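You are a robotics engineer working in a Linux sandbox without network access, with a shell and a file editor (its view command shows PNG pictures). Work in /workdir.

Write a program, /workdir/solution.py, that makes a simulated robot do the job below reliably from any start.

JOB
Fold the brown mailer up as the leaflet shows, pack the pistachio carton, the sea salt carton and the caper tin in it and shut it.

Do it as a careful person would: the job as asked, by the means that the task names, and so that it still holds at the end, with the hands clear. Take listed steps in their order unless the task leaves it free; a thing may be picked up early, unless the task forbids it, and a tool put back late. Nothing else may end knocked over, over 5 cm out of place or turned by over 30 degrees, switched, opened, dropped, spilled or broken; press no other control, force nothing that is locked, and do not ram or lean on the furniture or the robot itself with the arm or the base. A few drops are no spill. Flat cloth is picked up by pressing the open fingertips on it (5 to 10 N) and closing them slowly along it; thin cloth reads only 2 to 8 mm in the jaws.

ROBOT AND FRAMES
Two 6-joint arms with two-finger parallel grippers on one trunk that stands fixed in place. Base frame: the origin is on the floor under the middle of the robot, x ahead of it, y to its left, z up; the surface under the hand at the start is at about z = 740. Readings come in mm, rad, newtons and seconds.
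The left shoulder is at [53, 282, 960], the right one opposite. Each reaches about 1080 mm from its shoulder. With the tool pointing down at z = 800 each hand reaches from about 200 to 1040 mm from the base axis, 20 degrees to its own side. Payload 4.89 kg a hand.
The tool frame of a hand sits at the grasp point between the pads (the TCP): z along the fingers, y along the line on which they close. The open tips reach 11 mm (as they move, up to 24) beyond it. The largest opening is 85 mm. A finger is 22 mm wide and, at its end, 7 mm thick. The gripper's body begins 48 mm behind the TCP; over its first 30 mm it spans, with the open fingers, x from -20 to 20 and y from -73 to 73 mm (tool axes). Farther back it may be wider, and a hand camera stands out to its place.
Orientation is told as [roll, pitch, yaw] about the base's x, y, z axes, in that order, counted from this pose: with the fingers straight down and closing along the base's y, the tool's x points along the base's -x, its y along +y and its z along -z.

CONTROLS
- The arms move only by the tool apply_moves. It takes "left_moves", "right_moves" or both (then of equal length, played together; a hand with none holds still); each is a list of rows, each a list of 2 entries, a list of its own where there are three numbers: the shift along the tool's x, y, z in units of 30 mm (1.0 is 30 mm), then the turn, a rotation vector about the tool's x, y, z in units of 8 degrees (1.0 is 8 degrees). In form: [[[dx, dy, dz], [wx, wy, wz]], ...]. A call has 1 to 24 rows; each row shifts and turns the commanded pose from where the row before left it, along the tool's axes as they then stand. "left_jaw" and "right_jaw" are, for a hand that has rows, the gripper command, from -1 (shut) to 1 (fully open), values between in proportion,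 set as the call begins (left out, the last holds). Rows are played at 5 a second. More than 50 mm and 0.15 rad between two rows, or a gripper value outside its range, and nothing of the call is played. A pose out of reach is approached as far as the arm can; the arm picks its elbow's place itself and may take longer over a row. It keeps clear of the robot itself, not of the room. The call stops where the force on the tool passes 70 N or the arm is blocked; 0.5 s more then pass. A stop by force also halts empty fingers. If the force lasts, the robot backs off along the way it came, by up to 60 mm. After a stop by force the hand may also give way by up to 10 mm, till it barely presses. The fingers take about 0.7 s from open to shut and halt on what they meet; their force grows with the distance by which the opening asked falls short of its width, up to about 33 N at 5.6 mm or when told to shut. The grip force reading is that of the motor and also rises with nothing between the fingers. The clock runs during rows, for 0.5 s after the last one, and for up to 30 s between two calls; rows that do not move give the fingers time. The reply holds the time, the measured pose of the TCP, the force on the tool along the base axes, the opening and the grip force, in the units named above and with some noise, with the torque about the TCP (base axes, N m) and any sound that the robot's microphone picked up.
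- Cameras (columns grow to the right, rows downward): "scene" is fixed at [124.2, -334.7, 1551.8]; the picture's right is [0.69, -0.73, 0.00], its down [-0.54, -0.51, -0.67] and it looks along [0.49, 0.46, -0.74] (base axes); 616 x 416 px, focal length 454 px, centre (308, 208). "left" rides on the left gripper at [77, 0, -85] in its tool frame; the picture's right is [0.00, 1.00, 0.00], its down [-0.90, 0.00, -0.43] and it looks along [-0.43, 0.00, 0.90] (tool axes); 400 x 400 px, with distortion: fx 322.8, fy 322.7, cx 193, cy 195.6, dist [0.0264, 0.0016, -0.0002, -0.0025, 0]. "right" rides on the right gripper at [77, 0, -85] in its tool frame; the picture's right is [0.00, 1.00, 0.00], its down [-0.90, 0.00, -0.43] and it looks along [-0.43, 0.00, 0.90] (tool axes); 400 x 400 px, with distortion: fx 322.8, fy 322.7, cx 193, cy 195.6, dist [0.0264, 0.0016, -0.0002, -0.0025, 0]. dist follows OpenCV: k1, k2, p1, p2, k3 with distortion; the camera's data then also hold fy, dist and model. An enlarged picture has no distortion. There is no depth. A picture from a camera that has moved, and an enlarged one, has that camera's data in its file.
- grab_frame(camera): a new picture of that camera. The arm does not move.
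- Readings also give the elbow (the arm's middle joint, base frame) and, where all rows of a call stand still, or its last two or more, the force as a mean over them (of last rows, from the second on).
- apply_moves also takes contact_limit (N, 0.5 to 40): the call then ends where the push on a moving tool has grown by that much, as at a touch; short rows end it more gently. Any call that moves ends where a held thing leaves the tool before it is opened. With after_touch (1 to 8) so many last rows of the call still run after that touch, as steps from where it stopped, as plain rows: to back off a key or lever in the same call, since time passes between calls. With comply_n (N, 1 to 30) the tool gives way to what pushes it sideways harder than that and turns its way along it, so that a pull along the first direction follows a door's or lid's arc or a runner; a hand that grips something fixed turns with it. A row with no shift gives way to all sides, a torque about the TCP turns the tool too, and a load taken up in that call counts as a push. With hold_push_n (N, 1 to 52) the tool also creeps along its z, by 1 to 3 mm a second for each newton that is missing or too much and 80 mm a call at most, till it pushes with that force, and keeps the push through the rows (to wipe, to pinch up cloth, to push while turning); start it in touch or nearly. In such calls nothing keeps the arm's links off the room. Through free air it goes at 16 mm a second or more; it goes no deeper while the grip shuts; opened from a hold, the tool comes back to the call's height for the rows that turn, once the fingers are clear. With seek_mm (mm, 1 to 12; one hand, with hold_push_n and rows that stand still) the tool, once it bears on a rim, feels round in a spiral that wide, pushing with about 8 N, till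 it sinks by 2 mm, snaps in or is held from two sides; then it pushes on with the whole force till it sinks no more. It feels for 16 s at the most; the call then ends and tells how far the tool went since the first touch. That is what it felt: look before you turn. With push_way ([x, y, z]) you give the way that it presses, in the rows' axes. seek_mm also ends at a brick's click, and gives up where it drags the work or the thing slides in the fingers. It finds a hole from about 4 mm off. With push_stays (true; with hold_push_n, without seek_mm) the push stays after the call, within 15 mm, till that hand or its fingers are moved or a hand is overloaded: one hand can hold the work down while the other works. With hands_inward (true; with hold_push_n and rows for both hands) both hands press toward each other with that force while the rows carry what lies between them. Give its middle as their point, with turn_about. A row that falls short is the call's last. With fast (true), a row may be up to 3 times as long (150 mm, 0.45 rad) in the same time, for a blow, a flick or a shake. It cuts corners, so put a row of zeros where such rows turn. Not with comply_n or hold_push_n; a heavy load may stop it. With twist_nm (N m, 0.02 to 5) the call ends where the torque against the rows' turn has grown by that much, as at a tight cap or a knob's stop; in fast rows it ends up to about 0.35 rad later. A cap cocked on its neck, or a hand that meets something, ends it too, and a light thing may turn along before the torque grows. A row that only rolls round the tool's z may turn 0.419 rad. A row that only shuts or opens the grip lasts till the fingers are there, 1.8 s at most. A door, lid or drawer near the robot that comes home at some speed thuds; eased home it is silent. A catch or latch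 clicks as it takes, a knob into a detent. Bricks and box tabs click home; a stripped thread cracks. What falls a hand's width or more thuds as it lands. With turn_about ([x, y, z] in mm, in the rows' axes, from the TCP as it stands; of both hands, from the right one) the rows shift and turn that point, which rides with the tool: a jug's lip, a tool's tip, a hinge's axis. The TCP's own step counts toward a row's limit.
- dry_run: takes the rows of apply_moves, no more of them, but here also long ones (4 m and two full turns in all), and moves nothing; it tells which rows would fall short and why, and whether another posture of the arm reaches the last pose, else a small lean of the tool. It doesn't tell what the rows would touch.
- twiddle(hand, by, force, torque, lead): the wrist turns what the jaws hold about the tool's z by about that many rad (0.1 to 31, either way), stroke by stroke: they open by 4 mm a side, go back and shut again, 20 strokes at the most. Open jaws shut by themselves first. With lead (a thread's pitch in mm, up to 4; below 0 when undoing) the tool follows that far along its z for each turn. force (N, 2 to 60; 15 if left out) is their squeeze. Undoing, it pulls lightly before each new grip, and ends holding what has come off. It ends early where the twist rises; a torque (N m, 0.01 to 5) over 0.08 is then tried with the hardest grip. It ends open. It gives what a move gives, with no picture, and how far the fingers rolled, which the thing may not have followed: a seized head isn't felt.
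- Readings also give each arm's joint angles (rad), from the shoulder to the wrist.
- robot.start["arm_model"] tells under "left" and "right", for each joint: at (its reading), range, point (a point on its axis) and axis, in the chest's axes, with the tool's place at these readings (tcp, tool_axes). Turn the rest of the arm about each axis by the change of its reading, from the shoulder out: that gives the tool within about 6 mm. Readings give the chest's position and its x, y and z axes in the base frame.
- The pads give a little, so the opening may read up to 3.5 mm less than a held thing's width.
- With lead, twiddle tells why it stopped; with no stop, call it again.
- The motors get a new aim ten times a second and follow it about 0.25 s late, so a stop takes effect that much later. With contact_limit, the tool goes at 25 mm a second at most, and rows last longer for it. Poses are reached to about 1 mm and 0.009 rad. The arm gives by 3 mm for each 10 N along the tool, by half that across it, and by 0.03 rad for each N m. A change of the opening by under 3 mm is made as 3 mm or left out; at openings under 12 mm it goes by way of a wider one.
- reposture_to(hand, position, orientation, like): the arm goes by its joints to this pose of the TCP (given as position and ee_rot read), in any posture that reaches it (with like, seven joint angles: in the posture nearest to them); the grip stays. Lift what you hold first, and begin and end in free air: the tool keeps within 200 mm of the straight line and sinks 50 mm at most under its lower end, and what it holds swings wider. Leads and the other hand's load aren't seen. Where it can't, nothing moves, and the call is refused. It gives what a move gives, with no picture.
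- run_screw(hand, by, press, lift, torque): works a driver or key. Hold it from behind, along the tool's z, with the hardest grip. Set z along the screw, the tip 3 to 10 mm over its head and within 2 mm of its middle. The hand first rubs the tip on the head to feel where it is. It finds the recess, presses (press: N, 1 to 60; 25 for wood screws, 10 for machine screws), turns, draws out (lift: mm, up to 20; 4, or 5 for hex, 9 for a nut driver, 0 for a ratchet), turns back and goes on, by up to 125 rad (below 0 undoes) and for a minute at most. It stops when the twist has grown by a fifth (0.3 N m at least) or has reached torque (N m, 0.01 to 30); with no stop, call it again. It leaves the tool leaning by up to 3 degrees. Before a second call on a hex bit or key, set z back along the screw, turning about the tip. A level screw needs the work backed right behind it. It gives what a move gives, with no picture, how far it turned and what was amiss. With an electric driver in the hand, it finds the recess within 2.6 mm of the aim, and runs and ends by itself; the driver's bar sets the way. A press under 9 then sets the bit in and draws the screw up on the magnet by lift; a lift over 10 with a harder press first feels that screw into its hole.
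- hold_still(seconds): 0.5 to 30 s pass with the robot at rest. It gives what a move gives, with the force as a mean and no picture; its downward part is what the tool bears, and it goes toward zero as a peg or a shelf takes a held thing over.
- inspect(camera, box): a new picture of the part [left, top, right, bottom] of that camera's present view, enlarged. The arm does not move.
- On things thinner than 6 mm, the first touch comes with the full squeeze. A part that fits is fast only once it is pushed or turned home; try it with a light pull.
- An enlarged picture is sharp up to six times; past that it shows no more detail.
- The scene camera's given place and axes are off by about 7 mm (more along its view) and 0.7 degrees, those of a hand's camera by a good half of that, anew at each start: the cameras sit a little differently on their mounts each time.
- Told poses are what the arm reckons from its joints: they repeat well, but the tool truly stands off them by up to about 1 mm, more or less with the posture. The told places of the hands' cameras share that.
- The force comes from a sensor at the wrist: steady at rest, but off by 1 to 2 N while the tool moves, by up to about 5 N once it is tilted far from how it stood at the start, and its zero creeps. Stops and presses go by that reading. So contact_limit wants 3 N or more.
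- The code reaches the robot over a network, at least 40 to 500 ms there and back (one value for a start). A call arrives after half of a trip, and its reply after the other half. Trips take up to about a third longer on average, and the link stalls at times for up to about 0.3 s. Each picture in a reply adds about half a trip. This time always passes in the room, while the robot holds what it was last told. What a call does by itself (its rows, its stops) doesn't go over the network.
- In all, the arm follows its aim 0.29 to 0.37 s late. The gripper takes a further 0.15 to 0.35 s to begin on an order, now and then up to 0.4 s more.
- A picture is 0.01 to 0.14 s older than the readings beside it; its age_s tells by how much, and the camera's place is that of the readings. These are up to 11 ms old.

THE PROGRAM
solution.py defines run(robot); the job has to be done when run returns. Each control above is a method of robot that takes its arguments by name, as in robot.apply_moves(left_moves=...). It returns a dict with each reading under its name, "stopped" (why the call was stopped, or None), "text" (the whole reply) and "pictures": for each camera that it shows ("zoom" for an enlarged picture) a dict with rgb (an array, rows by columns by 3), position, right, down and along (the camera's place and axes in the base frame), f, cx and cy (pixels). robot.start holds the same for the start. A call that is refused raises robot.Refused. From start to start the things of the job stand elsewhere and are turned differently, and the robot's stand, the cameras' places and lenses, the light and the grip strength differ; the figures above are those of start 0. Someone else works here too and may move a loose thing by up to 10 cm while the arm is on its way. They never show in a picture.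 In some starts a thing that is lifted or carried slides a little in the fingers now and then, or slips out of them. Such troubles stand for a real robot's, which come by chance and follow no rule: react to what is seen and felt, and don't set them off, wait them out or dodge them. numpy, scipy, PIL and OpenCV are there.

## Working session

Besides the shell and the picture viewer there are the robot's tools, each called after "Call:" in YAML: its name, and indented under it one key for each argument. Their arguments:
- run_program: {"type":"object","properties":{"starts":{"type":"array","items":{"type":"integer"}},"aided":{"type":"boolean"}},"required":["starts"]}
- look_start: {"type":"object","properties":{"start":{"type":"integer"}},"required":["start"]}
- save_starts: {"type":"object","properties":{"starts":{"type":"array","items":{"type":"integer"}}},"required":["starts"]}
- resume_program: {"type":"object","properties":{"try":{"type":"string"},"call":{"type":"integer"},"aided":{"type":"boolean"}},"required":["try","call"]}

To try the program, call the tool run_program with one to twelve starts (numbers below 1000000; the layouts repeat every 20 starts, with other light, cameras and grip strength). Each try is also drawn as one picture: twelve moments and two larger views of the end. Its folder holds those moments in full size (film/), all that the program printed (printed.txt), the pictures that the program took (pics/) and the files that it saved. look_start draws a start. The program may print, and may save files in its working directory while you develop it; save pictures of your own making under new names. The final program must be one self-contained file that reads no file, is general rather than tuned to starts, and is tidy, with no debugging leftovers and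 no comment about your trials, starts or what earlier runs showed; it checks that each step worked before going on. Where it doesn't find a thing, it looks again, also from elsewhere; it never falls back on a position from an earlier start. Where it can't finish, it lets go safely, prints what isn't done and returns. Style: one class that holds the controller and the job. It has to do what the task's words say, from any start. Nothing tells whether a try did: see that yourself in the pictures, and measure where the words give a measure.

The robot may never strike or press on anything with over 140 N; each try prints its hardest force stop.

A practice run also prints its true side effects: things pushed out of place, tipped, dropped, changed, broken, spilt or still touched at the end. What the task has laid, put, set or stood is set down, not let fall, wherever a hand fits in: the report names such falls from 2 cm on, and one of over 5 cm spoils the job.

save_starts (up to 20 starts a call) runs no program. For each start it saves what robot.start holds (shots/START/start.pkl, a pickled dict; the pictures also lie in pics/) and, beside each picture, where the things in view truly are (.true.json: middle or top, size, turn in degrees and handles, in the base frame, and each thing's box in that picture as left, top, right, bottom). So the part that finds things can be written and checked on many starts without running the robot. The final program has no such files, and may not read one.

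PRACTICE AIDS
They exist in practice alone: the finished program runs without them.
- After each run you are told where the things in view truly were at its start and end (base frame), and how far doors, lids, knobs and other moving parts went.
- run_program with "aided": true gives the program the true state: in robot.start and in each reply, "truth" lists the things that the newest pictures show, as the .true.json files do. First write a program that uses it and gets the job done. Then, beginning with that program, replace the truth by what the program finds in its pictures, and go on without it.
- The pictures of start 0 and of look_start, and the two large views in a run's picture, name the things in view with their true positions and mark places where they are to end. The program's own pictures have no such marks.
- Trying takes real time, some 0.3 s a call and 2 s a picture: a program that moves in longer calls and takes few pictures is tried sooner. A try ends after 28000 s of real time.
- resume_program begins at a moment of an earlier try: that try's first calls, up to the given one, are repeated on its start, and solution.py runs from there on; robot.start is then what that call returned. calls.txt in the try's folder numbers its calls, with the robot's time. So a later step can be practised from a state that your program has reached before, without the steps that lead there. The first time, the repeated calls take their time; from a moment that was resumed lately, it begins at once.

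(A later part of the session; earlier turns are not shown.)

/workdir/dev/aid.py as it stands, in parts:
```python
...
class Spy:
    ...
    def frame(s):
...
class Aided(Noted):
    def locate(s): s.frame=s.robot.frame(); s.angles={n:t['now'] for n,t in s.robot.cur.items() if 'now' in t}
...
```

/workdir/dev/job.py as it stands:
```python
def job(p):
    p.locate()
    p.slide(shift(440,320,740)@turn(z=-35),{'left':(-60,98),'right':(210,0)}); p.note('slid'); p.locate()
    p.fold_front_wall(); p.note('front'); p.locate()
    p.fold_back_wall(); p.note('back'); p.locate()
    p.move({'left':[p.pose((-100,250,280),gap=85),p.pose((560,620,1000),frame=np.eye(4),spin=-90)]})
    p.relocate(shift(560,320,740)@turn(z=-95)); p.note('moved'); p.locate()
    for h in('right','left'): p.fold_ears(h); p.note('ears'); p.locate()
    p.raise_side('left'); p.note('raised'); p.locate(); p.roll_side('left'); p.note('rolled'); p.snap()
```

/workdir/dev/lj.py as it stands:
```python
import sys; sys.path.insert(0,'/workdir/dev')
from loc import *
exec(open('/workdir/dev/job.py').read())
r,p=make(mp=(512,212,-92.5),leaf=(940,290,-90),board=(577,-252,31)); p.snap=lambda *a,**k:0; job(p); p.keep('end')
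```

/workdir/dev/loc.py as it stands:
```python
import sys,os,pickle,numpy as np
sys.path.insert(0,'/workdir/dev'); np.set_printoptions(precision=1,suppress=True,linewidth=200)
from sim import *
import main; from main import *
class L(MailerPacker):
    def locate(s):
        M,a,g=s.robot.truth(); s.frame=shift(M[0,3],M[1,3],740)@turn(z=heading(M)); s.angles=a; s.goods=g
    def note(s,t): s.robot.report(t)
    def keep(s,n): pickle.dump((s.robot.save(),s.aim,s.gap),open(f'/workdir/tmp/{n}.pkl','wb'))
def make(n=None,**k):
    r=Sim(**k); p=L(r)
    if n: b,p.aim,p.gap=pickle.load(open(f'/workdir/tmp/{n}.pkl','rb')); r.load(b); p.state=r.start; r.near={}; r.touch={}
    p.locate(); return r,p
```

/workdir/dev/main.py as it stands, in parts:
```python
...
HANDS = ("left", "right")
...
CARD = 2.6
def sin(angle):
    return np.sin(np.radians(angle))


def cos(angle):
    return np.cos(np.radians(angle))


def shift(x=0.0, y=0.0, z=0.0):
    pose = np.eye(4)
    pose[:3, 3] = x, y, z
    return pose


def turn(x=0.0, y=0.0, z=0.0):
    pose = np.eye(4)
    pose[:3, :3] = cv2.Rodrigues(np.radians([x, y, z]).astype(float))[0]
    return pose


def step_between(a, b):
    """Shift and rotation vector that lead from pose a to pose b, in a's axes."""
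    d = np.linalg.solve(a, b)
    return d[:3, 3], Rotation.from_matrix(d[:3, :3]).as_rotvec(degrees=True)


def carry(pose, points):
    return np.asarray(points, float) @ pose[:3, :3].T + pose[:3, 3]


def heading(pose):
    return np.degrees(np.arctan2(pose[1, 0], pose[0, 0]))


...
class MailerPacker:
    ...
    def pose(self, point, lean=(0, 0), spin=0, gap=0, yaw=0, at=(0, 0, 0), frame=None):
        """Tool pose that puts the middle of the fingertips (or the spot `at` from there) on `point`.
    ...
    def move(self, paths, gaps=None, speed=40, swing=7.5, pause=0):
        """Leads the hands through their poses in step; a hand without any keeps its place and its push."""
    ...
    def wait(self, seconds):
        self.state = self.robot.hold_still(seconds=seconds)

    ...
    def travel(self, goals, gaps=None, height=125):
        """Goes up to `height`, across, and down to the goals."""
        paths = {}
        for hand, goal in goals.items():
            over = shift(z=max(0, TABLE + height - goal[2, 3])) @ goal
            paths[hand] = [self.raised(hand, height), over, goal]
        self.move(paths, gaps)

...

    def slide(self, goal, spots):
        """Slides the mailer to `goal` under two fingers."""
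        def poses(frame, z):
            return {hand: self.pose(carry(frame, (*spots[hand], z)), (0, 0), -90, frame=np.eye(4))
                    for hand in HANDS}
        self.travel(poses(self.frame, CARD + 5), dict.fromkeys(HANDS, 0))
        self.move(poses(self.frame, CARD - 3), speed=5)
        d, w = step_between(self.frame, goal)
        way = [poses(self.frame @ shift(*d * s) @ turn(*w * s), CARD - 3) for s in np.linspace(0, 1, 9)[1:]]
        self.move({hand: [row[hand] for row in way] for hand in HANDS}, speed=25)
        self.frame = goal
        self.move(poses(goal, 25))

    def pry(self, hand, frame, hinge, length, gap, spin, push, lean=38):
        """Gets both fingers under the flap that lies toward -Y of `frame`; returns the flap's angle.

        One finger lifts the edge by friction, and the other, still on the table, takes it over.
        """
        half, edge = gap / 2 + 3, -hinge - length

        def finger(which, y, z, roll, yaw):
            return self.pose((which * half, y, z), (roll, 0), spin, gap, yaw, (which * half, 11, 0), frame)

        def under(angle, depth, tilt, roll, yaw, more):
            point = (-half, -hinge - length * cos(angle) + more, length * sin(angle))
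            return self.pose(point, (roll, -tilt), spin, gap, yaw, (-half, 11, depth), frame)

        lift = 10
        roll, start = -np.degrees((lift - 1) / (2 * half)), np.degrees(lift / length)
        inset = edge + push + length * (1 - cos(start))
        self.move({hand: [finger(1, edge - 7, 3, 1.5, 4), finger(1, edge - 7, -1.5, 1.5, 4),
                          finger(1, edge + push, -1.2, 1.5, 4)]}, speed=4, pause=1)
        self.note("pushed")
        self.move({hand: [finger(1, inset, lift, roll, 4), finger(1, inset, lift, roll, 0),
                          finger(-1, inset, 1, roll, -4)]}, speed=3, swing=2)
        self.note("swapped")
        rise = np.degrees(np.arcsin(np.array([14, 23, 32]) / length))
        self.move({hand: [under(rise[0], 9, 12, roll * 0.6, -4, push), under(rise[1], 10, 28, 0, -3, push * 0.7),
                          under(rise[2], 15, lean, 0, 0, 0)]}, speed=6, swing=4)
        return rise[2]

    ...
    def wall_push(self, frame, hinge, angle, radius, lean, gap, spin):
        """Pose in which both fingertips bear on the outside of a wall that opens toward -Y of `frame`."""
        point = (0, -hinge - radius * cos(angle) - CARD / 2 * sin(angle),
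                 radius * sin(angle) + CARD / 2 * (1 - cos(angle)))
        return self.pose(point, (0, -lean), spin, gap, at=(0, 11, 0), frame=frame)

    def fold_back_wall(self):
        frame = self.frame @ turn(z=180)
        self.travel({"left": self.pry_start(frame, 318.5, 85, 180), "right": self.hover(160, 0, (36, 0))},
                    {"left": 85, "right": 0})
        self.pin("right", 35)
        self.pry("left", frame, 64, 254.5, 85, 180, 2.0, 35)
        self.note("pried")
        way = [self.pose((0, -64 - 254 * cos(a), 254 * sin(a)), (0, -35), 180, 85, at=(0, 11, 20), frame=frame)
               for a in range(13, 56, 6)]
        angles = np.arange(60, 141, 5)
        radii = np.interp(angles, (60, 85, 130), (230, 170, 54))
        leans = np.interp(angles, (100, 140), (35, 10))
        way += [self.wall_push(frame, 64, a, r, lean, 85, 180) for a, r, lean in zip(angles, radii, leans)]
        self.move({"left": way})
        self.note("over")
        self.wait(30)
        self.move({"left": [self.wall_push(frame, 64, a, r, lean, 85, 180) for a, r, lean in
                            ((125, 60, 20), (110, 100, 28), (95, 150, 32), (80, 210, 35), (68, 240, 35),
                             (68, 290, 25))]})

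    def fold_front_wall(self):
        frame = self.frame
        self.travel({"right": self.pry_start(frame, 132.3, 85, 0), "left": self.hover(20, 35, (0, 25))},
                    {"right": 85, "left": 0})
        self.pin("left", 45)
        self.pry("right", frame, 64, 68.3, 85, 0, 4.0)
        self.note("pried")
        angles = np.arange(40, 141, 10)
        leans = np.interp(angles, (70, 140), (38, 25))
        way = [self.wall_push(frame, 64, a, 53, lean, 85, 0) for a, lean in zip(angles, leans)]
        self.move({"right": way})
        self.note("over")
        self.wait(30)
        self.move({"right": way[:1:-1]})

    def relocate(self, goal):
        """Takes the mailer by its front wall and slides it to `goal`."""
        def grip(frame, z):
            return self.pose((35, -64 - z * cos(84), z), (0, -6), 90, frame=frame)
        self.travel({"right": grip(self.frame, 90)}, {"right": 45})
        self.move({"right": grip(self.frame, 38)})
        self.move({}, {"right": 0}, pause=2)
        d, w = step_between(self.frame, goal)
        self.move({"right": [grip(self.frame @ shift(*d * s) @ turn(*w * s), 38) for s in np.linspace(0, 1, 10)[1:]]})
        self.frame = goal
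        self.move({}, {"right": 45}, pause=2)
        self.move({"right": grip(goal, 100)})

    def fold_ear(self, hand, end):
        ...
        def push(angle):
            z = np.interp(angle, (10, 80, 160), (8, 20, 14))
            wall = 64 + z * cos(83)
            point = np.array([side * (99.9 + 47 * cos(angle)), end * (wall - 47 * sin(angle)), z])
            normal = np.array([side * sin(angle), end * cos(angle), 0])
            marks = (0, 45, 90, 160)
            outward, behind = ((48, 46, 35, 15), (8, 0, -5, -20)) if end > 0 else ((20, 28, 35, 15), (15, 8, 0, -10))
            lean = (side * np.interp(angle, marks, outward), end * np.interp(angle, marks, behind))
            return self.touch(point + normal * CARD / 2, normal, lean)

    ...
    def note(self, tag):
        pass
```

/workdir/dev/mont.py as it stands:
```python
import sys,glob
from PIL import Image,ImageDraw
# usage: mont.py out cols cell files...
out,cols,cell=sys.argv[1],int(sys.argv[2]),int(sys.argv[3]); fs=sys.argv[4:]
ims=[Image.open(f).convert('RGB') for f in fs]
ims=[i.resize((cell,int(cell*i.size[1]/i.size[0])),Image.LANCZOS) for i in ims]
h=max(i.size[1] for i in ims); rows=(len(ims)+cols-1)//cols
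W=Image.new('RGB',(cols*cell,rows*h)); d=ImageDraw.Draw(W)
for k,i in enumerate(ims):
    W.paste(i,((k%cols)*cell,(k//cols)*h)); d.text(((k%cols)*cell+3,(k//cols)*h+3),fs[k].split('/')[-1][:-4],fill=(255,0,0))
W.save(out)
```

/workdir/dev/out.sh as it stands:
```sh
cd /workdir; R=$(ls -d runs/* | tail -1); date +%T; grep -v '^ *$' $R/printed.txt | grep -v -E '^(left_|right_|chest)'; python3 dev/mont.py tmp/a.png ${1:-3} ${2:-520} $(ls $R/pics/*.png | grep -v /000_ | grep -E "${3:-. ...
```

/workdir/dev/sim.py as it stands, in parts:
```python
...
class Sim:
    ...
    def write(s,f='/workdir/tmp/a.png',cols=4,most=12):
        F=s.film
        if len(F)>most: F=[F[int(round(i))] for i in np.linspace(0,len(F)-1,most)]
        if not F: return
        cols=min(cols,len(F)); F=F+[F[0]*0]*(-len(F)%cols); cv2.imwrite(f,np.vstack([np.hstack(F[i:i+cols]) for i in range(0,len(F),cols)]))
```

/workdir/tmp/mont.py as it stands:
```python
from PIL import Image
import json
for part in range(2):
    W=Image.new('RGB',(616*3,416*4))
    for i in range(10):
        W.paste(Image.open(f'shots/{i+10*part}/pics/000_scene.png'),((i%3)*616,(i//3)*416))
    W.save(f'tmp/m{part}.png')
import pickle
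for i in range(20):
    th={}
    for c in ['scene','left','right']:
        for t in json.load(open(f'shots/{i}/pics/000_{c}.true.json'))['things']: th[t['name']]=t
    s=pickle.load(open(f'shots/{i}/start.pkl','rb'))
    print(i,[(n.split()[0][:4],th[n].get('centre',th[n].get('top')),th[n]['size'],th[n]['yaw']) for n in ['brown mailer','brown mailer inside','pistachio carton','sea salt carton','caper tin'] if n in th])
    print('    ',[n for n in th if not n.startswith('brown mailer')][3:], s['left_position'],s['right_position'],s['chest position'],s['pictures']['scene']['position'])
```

Call:
resume_program:
  try: "017_start8"
  call: 17
  aided: true

```text
start 8: the program ran to its end; ended at 106 s after 26 calls; force stops 0; side effects: kit flap is still touched; kit right side is still touched; kit right roll is still touched; picture: runs/018_start8/film.png
truly, at the start (base frame, mm): brown mailer middle [512.0, 212.0, 741.0], turned -93.0 degrees; pistachio carton middle [619.0, -320.0, 759.0], turned 28.0 degrees; brown mailer inside top [516.0, 212.0, 743.0], turned -93.0 degrees; sea salt carton middle [577.0, -252.0, 758.0], turned 31.0 degrees; caper tin middle [533.0, -179.0, 758.0], turned 31.0 degrees; red parts board middle [577.0, -252.0, 744.0], turned 31.0 degrees; brown mailer back wall middle [610.0, 208.0, 741.0], turned to -0.0 degrees (shut 90.0, open 0.0); brown mailer front wall middle [414.0, 217.0, 741.0], turned to 0.0 degrees (shut 90.0, open 0.0); brown mailer left outer wall middle [518.0, 350.0, 741.0], turned to 0.0 degrees (shut 90.0, open 0.0); brown mailer right outer wall middle [506.0, 75.0, 741.0], turned to 0.0 degrees (shut 90.0, open 0.0); brown mailer left back ear middle [614.0, 337.0, 741.0],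 turned to 0.0 degrees (shut 90.0, open 0.0); brown mailer left front ear middle [421.0, 345.0, 741.0], turned to -0.0 degrees (shut 90.0, open 0.0); brown mailer right back ear middle [603.0, 79.0, 741.0], turned to 0.0 degrees (shut 90.0, open 0.0); brown mailer right front ear middle [410.0, 88.0, 741.0], turned to -0.0 degrees (shut 90.0, open 0.0); brown mailer left wall top middle [520.0, 387.0, 741.0], turned to 0.0 degrees (shut 90.0, open 0.0); brown mailer right wall top middle [504.0, 38.0, 741.0], turned to 0.0 degrees (shut 90.0, open 0.0)
truly, at the end (base frame, mm): brown mailer middle [478.0, 336.0, 741.0], turned -55.0 degrees; brown mailer inside top [481.0, 338.0, 743.0], turned -55.0 degrees; caper tin middle [533.0, -179.0, 758.0], turned 31.0 degrees; brown mailer right wall top middle [579.0, 193.0, 741.0], turned to 0.4 degrees (shut 90.0, open 0.0); brown mailer tuck flap middle [621.0, 437.0, 935.0], turned to 1.5 degrees (shut 90.0, open 0.0); brown mailer right outer wall middle [558.0, 223.0, 741.0], turned to -0.0 degrees (shut 90.0, open 0.0); brown mailer right inner wall middle [601.0, 163.0, 742.0], turned to 0.1 degrees (shut 90.0, open 0.0); brown mailer right front ear middle [496.0, 190.0, 774.0], turned to -1.0 degrees (shut 90.0, open 0.0); brown mailer right back ear middle [618.0, 277.0, 770.0], turned to 0.0 degrees (shut 90.0, open 0.0); brown mailer lid middle [584.0, 411.0, 854.0], turned to 1.1 degrees (shut 90.0, open 0.0); brown mailer left lid wing middle [516.0, 507.0, 855.0], turned to 0.0 degrees (shut 90.0, open 0.0); brown mailer right lid wing middle [652.0, 315.0, 855.0], turned to 0.0 degrees (shut 90.0, open 0.0); brown mailer front wall middle [422.0, 296.0, 775.0], turned to 81.6 degrees (shut 90.0, open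 0.0); brown mailer back wall middle [544.0, 383.0, 771.0], turned to 59.1 degrees (shut 90.0, open 0.0); brown mailer left back ear middle [469.0, 487.0, 770.0], turned to 0.0 degrees (shut 90.0, open 0.0); brown mailer left front ear middle [347.0, 400.0, 774.0], turned to -1.0 degrees (shut 90.0, open 0.0)
truly, parts that move: brown mailer back wall turns from 90 (shut) to 0 (open) degrees: -0 at the start, -0 to 123.6 on the way, 59.1 at the end; brown mailer front wall turns from 90 (shut) to 0 (open) degrees: 0 at the start, 0 to 137.2 on the way, 81.6 at the end; brown mailer left outer wall turns from 90 (shut) to 0 (open) degrees: 0 at the start, 0 to 0 on the way, 0 at the end; brown mailer right outer wall turns from 90 (shut) to 0 (open) degrees: 0 at the start, 0 to 0 on the way, -0 at the end; brown mailer left back ear turns from 90 (shut) to 0 (open) degrees: 0 at the start, 0 to 0 on the way, 0 at the end; brown mailer left front ear turns from 90 (shut) to 0 (open) degrees: -0 at the start, -4.9 to -0 on the way, -1 at the end; brown mailer right back ear turns from 90 (shut) to 0 (open) degrees: 0 at the start, 0 to 0 on the way, 0 at the end; brown mailer right front ear turns from 90 (shut) to 0 (open) degrees: -0 at the start, -4.9 to -0 on the way, -1 at the end
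```

```bash
cd /workdir && sh dev/out.sh 3 400 left | cut -c1-220
```

```text
06:00:26
#0 t=78 start M=478,336,742,-55,0 bw=4 fw=82 lid=4 F -0,2,1 -0,-9,26
#1 t=79 13 bw=7 lid=7 tf=2 F 1,2,1 -1,-9,26
#2 t=80 19 bw=11 lid=10 F 1,1,0 -1,-8,26
#3 t=81 25 bw=15 lid=12 tf=4 F 2,-0,-0 -1,-10,27
#6 t=84 31 bw=20 F -0,-0,-1 -2,-9,26
#7 t=85 37 bw=26 lid=14 F -0,-0,1 -2,-9,26
#8 t=86 43 bw=32 F 1,-0,-0 -2,-9,26
#11 t=88 49 bw=39 F 1,-0,0 -2,-9,26
#12 t=89 55 bw=45 F 1,-0,0 -1,-9,26
#15 t=91 60 bw=51 lid=12 F 0,-0,0 -2,-9,26
#16 t=92 70 bw=61 F 1,-0,1 -2,-8,25
#17 t=94 80 bw=72 F 0,0,1 -1,-9,26
#18 t=95 90 bw=82 lid=10 F -0,0,0 -2,-8,26
#19 t=96 100 bw=93 F 1,0,1 -2,-8,26
#20 t=98 110 bw=103 F 0,0,1 -2,-9,26
#21 t=99 120 bw=113 F 0,-0,2 -2,-7,25
#22 t=100 130 bw=124 lid=9 F 1,-0,2 -2,-8,25
#23 t=102 120 M=478,336,741,-55,0 bw=115 lid=6 tf=3 F 1,-1,1 -2,-9,26
#24 t=103 100 bw=97 lid=5 F 0,-1,1 -2,-7,26
#25 t=105 80 bw=78 lid=3 F 0,-1,1 -2,-7,26
#26 t=106 60 bw=59 lid=1 tf=2 F 0,-1,1 -2,-7,26
```

View /workdir/tmp/a.png

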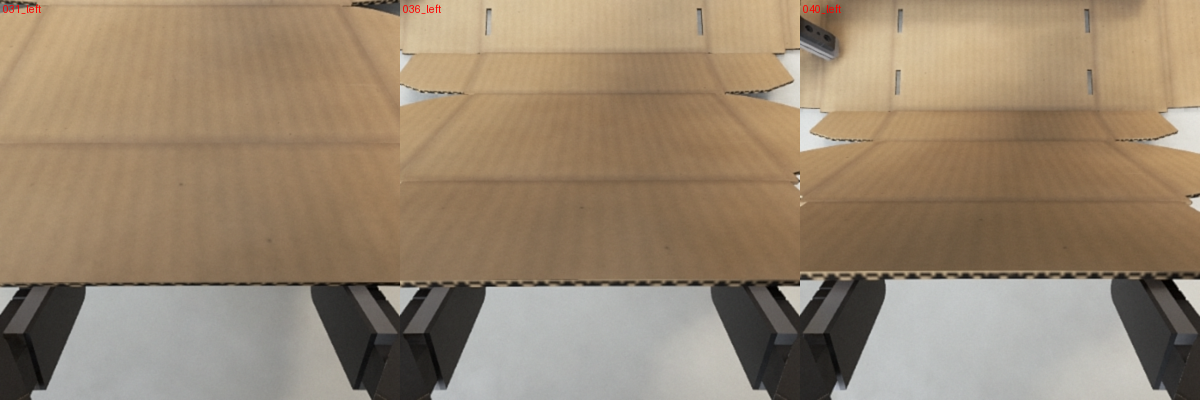

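```bash
cd /workdir && cat > dev/j2.py <<'E'
def job(s):
    s.locate(); f0=s.frame; f1=f0@shift(-60,-30)@turn(z=40)
    for k,(spots,deep,gap,speed) in enumerate([({'left':(-118,200),'right':(210,0)},1.5,0,25),({'left':(-118,200),'right':(210,0)},5,0,25),({'left':(-118,200),'right':(210,0)},1.5,0,8),({'left':(-60,98),'right':(210,0)},1.5,0,25),({'left':(-128,93),'right':(128,-93)},1.5,0,25)]):
        goal=f0 if k%2 else f1
        def poses(frame, z): return {h: s.pose(carry(frame, (*spots[h], z)), (0,0), -90, frame=np.eye(4)) for h in HANDS}
        s.travel(poses(s.frame, CARD + 5), dict.fromkeys(HANDS, 0),height=45)
        s.move(poses(s.frame, CARD - deep), speed=5); s.note('down')
        d, w = step_between(s.frame, goal)
        way = [poses(s.frame @ shift(*d * u) @ turn(*w * u), CARD - deep) for u in np.linspace(0, 1, 9)[1:]]
        s.move({hand: [row[hand] for row in way] for hand in HANDS}, speed=speed); s.note('slid')
        s.move(poses(goal, 15)); s.locate(); print('   ',k,d,w,'err',*step_between(goal,s.frame))
E
cat dev/main.py dev/aid.py dev/j2.py > solution.py
```

```text
(no output)
```

Call:
run_program:
  starts: [8,3]
  aided: true

```text
start 8: the program ran to its end; ended at 44 s after 21 calls; force stops 0; side effects: none; picture: runs/019_start8/film.png
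truly, at the start (base frame, mm): brown mailer middle [512.0, 212.0, 741.0], turned -93.0 degrees; pistachio carton middle [619.0, -320.0, 759.0], turned 28.0 degrees; brown mailer inside top [516.0, 212.0, 743.0], turned -93.0 degrees; sea salt carton middle [577.0, -252.0, 758.0], turned 31.0 degrees; caper tin middle [533.0, -179.0, 758.0], turned 31.0 degrees; red parts board middle [577.0, -252.0, 744.0], turned 31.0 degrees; brown mailer back wall middle [610.0, 208.0, 741.0], turned to -0.0 degrees (shut 90.0, open 0.0); brown mailer front wall middle [414.0, 217.0, 741.0], turned to 0.0 degrees (shut 90.0, open 0.0); brown mailer left outer wall middle [518.0, 350.0, 741.0], turned to 0.0 degrees (shut 90.0, open 0.0); brown mailer right outer wall middle [506.0, 75.0, 741.0], turned to 0.0 degrees (shut 90.0, open 0.0); brown mailer left back ear middle [614.0, 337.0, 741.0], turned to 0.0 degrees (shut 90.0, open 0.0); brown mailer left front ear middle [421.0, 345.0, 741.0], turned to -0.0 degrees (shut 90.0, open 0.0); brown mailer right back ear middle [603.0, 79.0, 741.0], turned to 0.0 degrees (shut 90.0, open 0.0); brown mailer right front ear middle [410.0, 88.0, 741.0], turned to -0.0 degrees (shut 90.0, open 0.0); brown mailer left wall top middle [520.0, 387.0, 741.0], turned to 0.0 degrees (shut 90.0, open 0.0); brown mailer right wall top middle [504.0, 38.0, 741.0], turned to 0.0 degrees (shut 90.0, open 0.0)
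truly, at the end (base frame, mm): brown mailer middle [525.0, 258.0, 742.0], turned -74.0 degrees; pistachio carton middle [619.0, -320.0, 759.0], turned 28.0 degrees; brown mailer inside top [528.0, 259.0, 743.0], turned -74.0 degrees; sea salt carton middle [577.0, -252.0, 758.0], turned 31.0 degrees; caper tin middle [533.0, -179.0, 758.0], turned 31.0 degrees; brown mailer left wall top middle [476.0, 426.0, 742.0], turned to -0.0 degrees (shut 90.0, open 0.0); brown mailer right front ear middle [467.0, 107.0, 742.0], turned to -0.0 degrees (shut 90.0, open 0.0); brown mailer left inner wall middle [466.0, 461.0, 742.0], turned to 0.0 degrees (shut 90.0, open 0.0); brown mailer left outer wall middle [486.0, 390.0, 742.0], turned to 0.0 degrees (shut 90.0, open 0.0); brown mailer right outer wall middle [563.0, 126.0, 742.0], turned to 0.0 degrees (shut 90.0, open 0.0); brown mailer right wall top middle [573.0, 90.0, 742.0], turned to -0.0 degrees (shut 90.0, open 0.0); brown mailer left back ear middle [582.0, 408.0, 742.0], turned to 0.0 degrees (shut 90.0, open 0.0); brown mailer right inner wall middle [583.0, 54.0, 742.0], turned to 0.0 degrees (shut 90.0, open 0.0); brown mailer left front ear middle [396.0, 355.0, 742.0], turned to 0.0 degrees (shut 90.0, open 0.0); brown mailer front wall middle [431.0, 231.0, 742.0], turned to 0.0 degrees (shut 90.0, open 0.0); brown mailer right back ear middle [653.0, 161.0, 742.0], turned to 0.0 degrees (shut 90.0, open 0.0)
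truly, parts that move: brown mailer back wall turns from 90 (shut) to 0 (open) degrees: -0 at the start, -0 to -0 on the way, -0 at the end; brown mailer front wall turns from 90 (shut) to 0 (open) degrees: 0 at the start, 0 to 0 on the way, 0 at the end; brown mailer left outer wall turns from 90 (shut) to 0 (open) degrees: 0 at the start, 0 to 0 on the way, 0 at the end; brown mailer right outer wall turns from 90 (shut) to 0 (open) degrees: 0 at the start, 0 to 0 on the way, 0 at the end; brown mailer left back ear turns from 90 (shut) to 0 (open) degrees: 0 at the start, 0 to 0.1 on the way, 0 at the end; brown mailer left front ear turns from 90 (shut) to 0 (open) degrees: -0 at the start, -0 to -0 on the way, 0 at the end; brown mailer right back ear turns from 90 (shut) to 0 (open) degrees: 0 at the start, 0 to 0 on the way, 0 at the end; brown mailer right front ear turns from 90 (shut) to 0 (open) degrees: -0 at the start, -0 to -0 on the way, -0 at the end

start 3: the program ran to its end; ended at 40 s after 21 calls; force stops 0; side effects: none; picture: runs/019_start3/film.png
truly, at the start (base frame, mm): brown mailer middle [445.0, 192.0, 741.0], turned -99.0 degrees; pistachio carton middle [485.0, -274.0, 759.0], turned 69.0 degrees; brown mailer inside top [449.0, 192.0, 743.0], turned -99.0 degrees; sea salt carton middle [409.0, -250.0, 758.0], turned 72.0 degrees; caper tin middle [328.0, -224.0, 758.0], turned 72.0 degrees; brown mailer lid middle [637.0, 162.0, 741.0], turned to 0.0 degrees (shut 90.0, open 0.0); brown mailer left lid wing middle [656.0, 278.0, 741.0], turned to 0.0 degrees (shut 90.0, open 0.0); brown mailer tuck flap middle [729.0, 147.0, 741.0], turned to -0.0 degrees (shut 90.0, open 0.0); mailer leaflet middle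 [880.0, 220.0, 873.0], turned -95.0 degrees; brown mailer back wall middle [542.0, 177.0, 741.0], turned to -0.0 degrees (shut 90.0, open 0.0); brown mailer left back ear middle [561.0, 304.0, 741.0], turned to 0.0 degrees (shut 90.0, open 0.0); brown mailer right lid wing middle [619.0, 46.0, 741.0], turned to 0.0 degrees (shut 90.0, open 0.0); brown mailer right back ear middle [520.0, 50.0, 741.0], turned to 0.0 degrees (shut 90.0, open 0.0); brown mailer left outer wall middle [467.0, 328.0, 741.0], turned to 0.0 degrees (shut 90.0, open 0.0); brown mailer left wall top middle [473.0, 365.0, 741.0], turned to 0.0 degrees (shut 90.0, open 0.0); red parts board middle [409.0, -250.0, 744.0], turned 72.0 degrees
truly, at the end (base frame, mm): brown mailer middle [447.0, 244.0, 742.0], turned -71.0 degrees; sea salt carton middle [409.0, -250.0, 758.0], turned 72.0 degrees; brown mailer right front ear middle [398.0, 91.0, 742.0], turned to -0.0 degrees (shut 90.0, open 0.0); brown mailer left wall top middle [388.0, 409.0, 742.0], turned to 0.1 degrees (shut 90.0, open 0.0); brown mailer left outer wall middle [401.0, 374.0, 741.0], turned to -0.0 degrees (shut 90.0, open 0.0); brown mailer left back ear middle [495.0, 398.0, 742.0], turned to 0.0 degrees (shut 90.0, open 0.0); brown mailer left inner wall middle [376.0, 444.0, 742.0], turned to 0.0 degrees (shut 90.0, open 0.0); brown mailer right outer wall middle [492.0, 115.0, 742.0], turned to 0.0 degrees (shut 90.0, open 0.0); brown mailer right wall top middle [505.0, 80.0, 742.0], turned to -0.0 degrees (shut 90.0, open 0.0); brown mailer right inner wall middle [517.0, 45.0, 742.0], turned to 0.0 degrees (shut 90.0, open 0.0); brown mailer front wall middle [354.0, 212.0, 742.0], turned to 0.0 degrees (shut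 90.0, open 0.0); brown mailer left front ear middle [312.0, 334.0, 742.0], turned to 0.0 degrees (shut 90.0, open 0.0); brown mailer left lid wing middle [592.0, 420.0, 742.0], turned to 0.0 degrees (shut 90.0, open 0.0); brown mailer back wall middle [539.0, 277.0, 742.0], turned to -0.0 degrees (shut 90.0, open 0.0); brown mailer right back ear middle [581.0, 155.0, 742.0], turned to 0.1 degrees (shut 90.0, open 0.0); brown mailer lid middle [630.0, 309.0, 741.0], turned to -0.0 degrees (shut 90.0, open 0.0)
truly, parts that move: brown mailer lid turns from 90 (shut) to 0 (open) degrees: 0 at the start, 0 to 0 on the way, -0 at the end; brown mailer left lid wing turns from 90 (shut) to 0 (open) degrees: 0 at the start, 0 to 0 on the way, 0 at the end; brown mailer tuck flap turns from 90 (shut) to 0 (open) degrees: -0 at the start, -0 to -0 on the way, 0 at the end; brown mailer back wall turns from 90 (shut) to 0 (open) degrees: -0 at the start, -0 to -0 on the way, -0 at the end; brown mailer left back ear turns from 90 (shut) to 0 (open) degrees: 0 at the start, 0 to 0.1 on the way, 0 at the end; brown mailer right lid wing turns from 90 (shut) to 0 (open) degrees: 0 at the start, 0 to 0 on the way, 0 at the end; brown mailer right back ear turns from 90 (shut) to 0 (open) degrees: 0 at the start, 0 to 0.1 on the way, 0.1 at the end; brown mailer left outer wall turns from 90 (shut) to 0 (open) degrees: 0 at the start, 0 to 0 on the way, -0 at the end
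```

```bash
cd /workdir; for r in $(ls -d runs/* | tail -2); do grep -v '^ *$' $r/printed.txt | cut -c1-200; done
```

```text
#2 t=5 down M=445,192,742,-99,0 F 0,-2,5 1,-0,6
#3 t=9 slid M=466,261,742,-77,0 F 0,0,0 3,-1,4
    0 [-60. -30.   0.] [ 0. -0. 40.] err [16.6 37.6  0. ] [  0.   -0.  -17.9]
#6 t=13 down F -1,-1,11 1,-3,11
#7 t=15 slid M=451,198,742,-96,0 F -5,1,10 -1,4,13
    1 [ 62.6 -35.7   0. ] [  0.   -0.  -22.1] err [-5.5  4.5  0. ] [ 0. -0.  3.]
#10 t=19 down M=450,197,742,-96,0 F -0,-1,3 -0,-0,3
#12 t=27 slid M=450,262,742,-69,0 F 0,-0,0 3,-2,6
    2 [-56.3 -31.6   0. ] [ 0. -0. 37.] err [ 7.9 24.1  0. ] [  0.   -0.  -10.3]
#15 t=30 down F -1,-2,4 0,-1,3
#16 t=33 slid M=453,197,741,-88,0 F -3,0,6 0,2,5
    3 [ 63.6 -28.8   0. ] [  0.   -0.  -29.7] err [-5.5  7.3  0. ] [ 0.  -0.  11.1]
#19 t=36 down F -0,-1,3 1,-1,4
#20 t=39 slid M=447,244,742,-71,0 F 3,2,6 1,-2,5
    4 [-60.7 -26.1   0. ] [ 0.  -0.  28.9] err [21.3 12.5  0. ] [  0.   -0.  -11.5]
#2 t=5 down M=512,212,742,-93,0 F 1,-1,4 0,1,5
#3 t=10 slid M=552,288,742,-78,0 F 1,1,3 3,-2,8
    0 [-60. -30.   0.] [ 0. -0. 40.] err [29.5 62.2  0. ] [  0.   -0.  -25.7]
#6 t=14 down F -0,-2,9 2,-3,13
#7 t=17 slid M=519,218,742,-91,0 F -5,3,10 -1,2,12
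    1 [ 65.9 -54.6   0. ] [  0.   -0.  -14.3] err [-5.3  6.5  0. ] [ 0.  -0.   1.9]
#10 t=21 down M=519,217,742,-91,0 F 0,-0,2 1,-1,5
#12 t=29 slid M=553,293,742,-77,0 F 2,1,2 3,-1,6
    2 [-55.9 -34.7   0. ] [ 0.  -0.  38.1] err [26.  65.6  0. ] [  0.   -0.  -24.7]
#15 t=34 down F 1,-0,3 0,-2,5
#16 t=36 slid M=523,230,741,-87,0 F -1,0,2 -2,2,4
    3 [ 69.6 -57.3   0. ] [  0.   -0.  -15.3] err [-17.6  10.6   0. ] [ 0.  -0.   5.6]
#19 t=40 down F 0,-0,2 1,-1,6
#20 t=43 slid M=525,258,742,-74,0 F 2,1,2 2,-2,5
    4 [-46.2 -36.2   0. ] [ 0.  -0.  34.4] err [36.8 22.1  0. ] [  0.   -0.  -21.4]
```

```bash
cd /workdir
python3 - <<'E'
s=open('/workdir/dev/main.py').read()
a=s.index("    def slide("); b=s.index("    def pry(")
s=s[:a]+'''    def slide(self, frames, notches):
        """Leads the flat blank through `frames` between two fingers that stand in opposite notches."""
        spin = -90 * round((heading(frames[len(frames) // 2]) + 90) / 90)
        half = np.array((7, 11) if spin % 180 == 0 else (11, 7))

        def poses(frame, z, slack):
            return {hand: self.pose((*(corner + (half + slack) * out), z), spin=spin, frame=frame)
                    for hand, (corner, out) in notches.items()}

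        self.travel(poses(self.frame, 8, 6), dict.fromkeys(HANDS, 0), height=70)
        self.move(poses(self.frame, -2.5, 6), speed=5)
        way = [poses(frame, -2.5, 2.5) for frame in [self.frame] + frames]
        self.move({hand: [row[hand] for row in way] for hand in HANDS}, speed=25)
        self.frame = frames[-1]
        way = [poses(self.frame, 0, 8), poses(self.frame, 30, 8)]
        self.move({hand: [row[hand] for row in way] for hand in HANDS})

'''+s[b:]
a=s.index("        way = [self.pose((0, -64 - 254 * cos(a)"); b=s.index("    def fold_front_wall")
s=s[:a]+'''        way = [self.pose((0, -64 - 254 * cos(a), 254 * sin(a)), (0, -35), 180, 85, at=(0, 11, 18), frame=frame)
               for a in range(10, 56, 3)]
        way += [self.wall_push(frame, 64, a, 232, 35, 85, 180) for a in range(60, 141, 4)]
        self.move({"left": way})
        self.note("over")
        self.move({"left": [self.wall_push(frame, 64, a, 232, 35, 85, 180) for a in range(130, 59, -10)]})
        self.note("rest")
        self.move({"left": [self.wall_push(frame, 64, 52, 130, 55, 85, 180),
                            self.wall_push(frame, 64, 45, 60, 62, 85, 180)]})
        way = self.overfold("left", frame, 180, (62, 18))
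        self.move({"left": way[:1:-1] + [self.wall_push(frame, 64, 62, 130, 50, 85, 180),
                                         self.wall_push(frame, 64, 66, 290, 25, 85, 180)]})

    def overfold(self, hand, frame, spin, leans):
        """Presses a wall far over and holds it there, so that it springs back to upright."""
        angles = np.r_[40:141:10, 146, 151, 155]
        way = [self.wall_push(frame, 64, a, np.interp(a, (130, 155), (53, 51)), np.interp(a, (75, 150), leans), 85, spin)
               for a in angles]
        self.move({hand: way})
        self.note("over")
        self.wait(25)
        self.note("held")
        return way

'''+s[b:]
a=s.index("        angles = np.arange(40, 141, 10)"); b=s.index("    def relocate")
s=s[:a]+'''        way = self.overfold("right", frame, 0, (38, 25))
        self.move({"right": way[:1:-1]})

'''+s[b:]
s=s.replace("self.pose((35, -64 - z * cos(84), z), (0, -6), 90, frame=frame)","self.pose((35, -64, z), spin=90, frame=frame)").replace("z * cos(83)","z * cos(86)")
open('/workdir/dev/main.py','w').write(s)
s=open('/workdir/dev/job.py').read()
s=s.replace("p.slide(shift(440,320,740)@turn(z=-35),{'left':(-60,98),'right':(210,0)})","d,w=step_between(p.frame,shift(440,320,740)@turn(z=-35)); p.slide([p.frame@shift(*d*u)@turn(*w*u) for u in np.linspace(0,1,15)[1:]],{'left':((-87.7,252),(-1,1)),'right':((160.7,-65.5),(1,-1))})")
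open('/workdir/dev/job.py','w').write(s)
E
python3 dev/lj.py | cut -c1-200 | head -22; cat dev/main.py dev/aid.py dev/job.py > solution.py
```

```text
slid t=14 #5 M=[452.4 319.8 741.3   0.    0.  -39. ]  Fmax [39, 23]  
pushed t=22 #8   Fmax [55, 12]  
swapped t=25 #9  fw=7(8) Fmax [55, 12]  
pried t=28 #10  fw=26(26) Fmax [55, 10]  
over t=32 #11  fw=150(150) lfe=-8(8) rfe=-8(8) Fmax [55, 13] LR=21[cam/block@11] 
held t=58 #12   Fmax [0, 0]  
front t=61 #13  fw=91(150) lfe=0(8) rfe=0(8) Fmax [55, 14] LR=21[cam/block@13] 
pushed t=69 #16   Fmax [9, 34]  
swapped t=72 #17  lid=2(2) Fmax [6, 34]  
pried t=75 #18  bw=4(4) lid=4(4) tf=2(2) Fmax [5, 34]  
over t=85 #20 M=[451.5 319.  741.3   0.    0.  -38.6] bw=135(135) lid=6(11) Fmax [2, 34]  
rest t=89 #21  bw=67(135) lid=-0(11) tf=-0(4) Fmax [1, 34]  
over t=95 #23  bw=149(149) lbe=-8(8) rbe=-8(8) Fmax [14, 34] lcard=6[cam/tuck_flap@23] 
held t=120 #24   Fmax [0, 0]  
back t=125 #25  bw=91(149) lbe=0(8) rbe=0(8) Fmax [14, 34]  
moved t=142 #32 M=[558.6 315.5 741.3  -0.    0.  -94.9]  Fmax [0, 34]  
ear over t=153 #35  fw=86(150) lwt=-2(2) liw=2(2) rfe=164(164) Fmax [28, 2]  r.link>R_front_ear:2
ear over t=160 #37 M=[558.4 316.8 741.3   0.    0.  -94.9] fw=91(150) bw=82(149) rbe=161(161) rfe=89(164) rlw=6(24) Fmax [29, 21] rcard=-0[block/right_lid_wing@37] r.link>R_front_ear:14 r.block>R_lid_
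ears t=163 #38  bw=91(149) rbe=87(161) Fmax [29, 1] rcard=1[block/right_lid_wing@38] r.inl>R_front_ear:0
ear over t=174 #41  fw=86(150) lfe=164(164) liw=0(2) rwt=-2(2) riw=2(2) Fmax [2, 28]  l.link>L_front_ear:2
ear over t=181 #43 M=[559.2 315.3 741.3   0.   -0.  -95.1] fw=91(150) bw=81(149) lbe=161(161) lfe=89(164) llw=4(20) lwt=-0(2) Fmax [23, 30] lcard=-0[block/left_lid_wing@43] l.link>L_front_ear:1 l.bloc
ears t=184 #44  bw=91(149) lbe=87(161) Fmax [1, 29] lcard=1[block/left_lid_wing@44] l.inl>L_front_ear:0
```

```bash
cd /workdir && ls -la . dev
```

```text
.:
total 56
drwxr-xr-x  8 agent agent  4096 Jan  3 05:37 .
drwxr-xr-x 22 root  root   4096 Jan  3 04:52 ..
drwxr-xr-x  2 agent agent  4096 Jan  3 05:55 dev
drwxr-xr-x  2 agent agent  4096 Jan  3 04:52 pics
drwxr-xr-x 21 agent agent  4096 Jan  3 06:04 runs
drwxr-xr-x 22 agent agent  4096 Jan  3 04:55 shots
-rw-r--r--  1 agent agent 19643 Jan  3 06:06 solution.py
drwxr-xr-x  3 agent agent  4096 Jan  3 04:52 start0
drwxr-xr-x  2 agent agent  4096 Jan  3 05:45 tmp

dev:
total 92
drwxr-xr-x 2 agent agent  4096 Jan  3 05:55 .
drwxr-xr-x 8 agent agent  4096 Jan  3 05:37 ..
-rw-r--r-- 1 agent agent  3127 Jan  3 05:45 aid.py
-rw-r--r-- 1 agent agent  1081 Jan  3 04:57 e1.py
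-rw-r--r-- 1 agent agent  1064 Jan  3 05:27 e2.py
-rw-r--r-- 1 agent agent  1095 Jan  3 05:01 e3.py
-rw-r--r-- 1 agent agent  1001 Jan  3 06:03 j2.py
-rw-r--r-- 1 agent agent   711 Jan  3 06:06 job.py
-rw-r--r-- 1 agent agent  5261 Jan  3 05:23 lib0.py
-rw-r--r-- 1 agent agent   220 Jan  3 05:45 lj.py
-rw-r--r-- 1 agent agent   655 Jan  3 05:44 loc.py
-rw-r--r-- 1 agent agent 15805 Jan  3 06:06 main.py
-rw-r--r-- 1 agent agent   575 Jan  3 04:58 mont.py
-rw-r--r-- 1 agent agent   224 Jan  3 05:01 out.sh
-rw-r--r-- 1 agent agent 19052 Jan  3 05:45 sim.py
```

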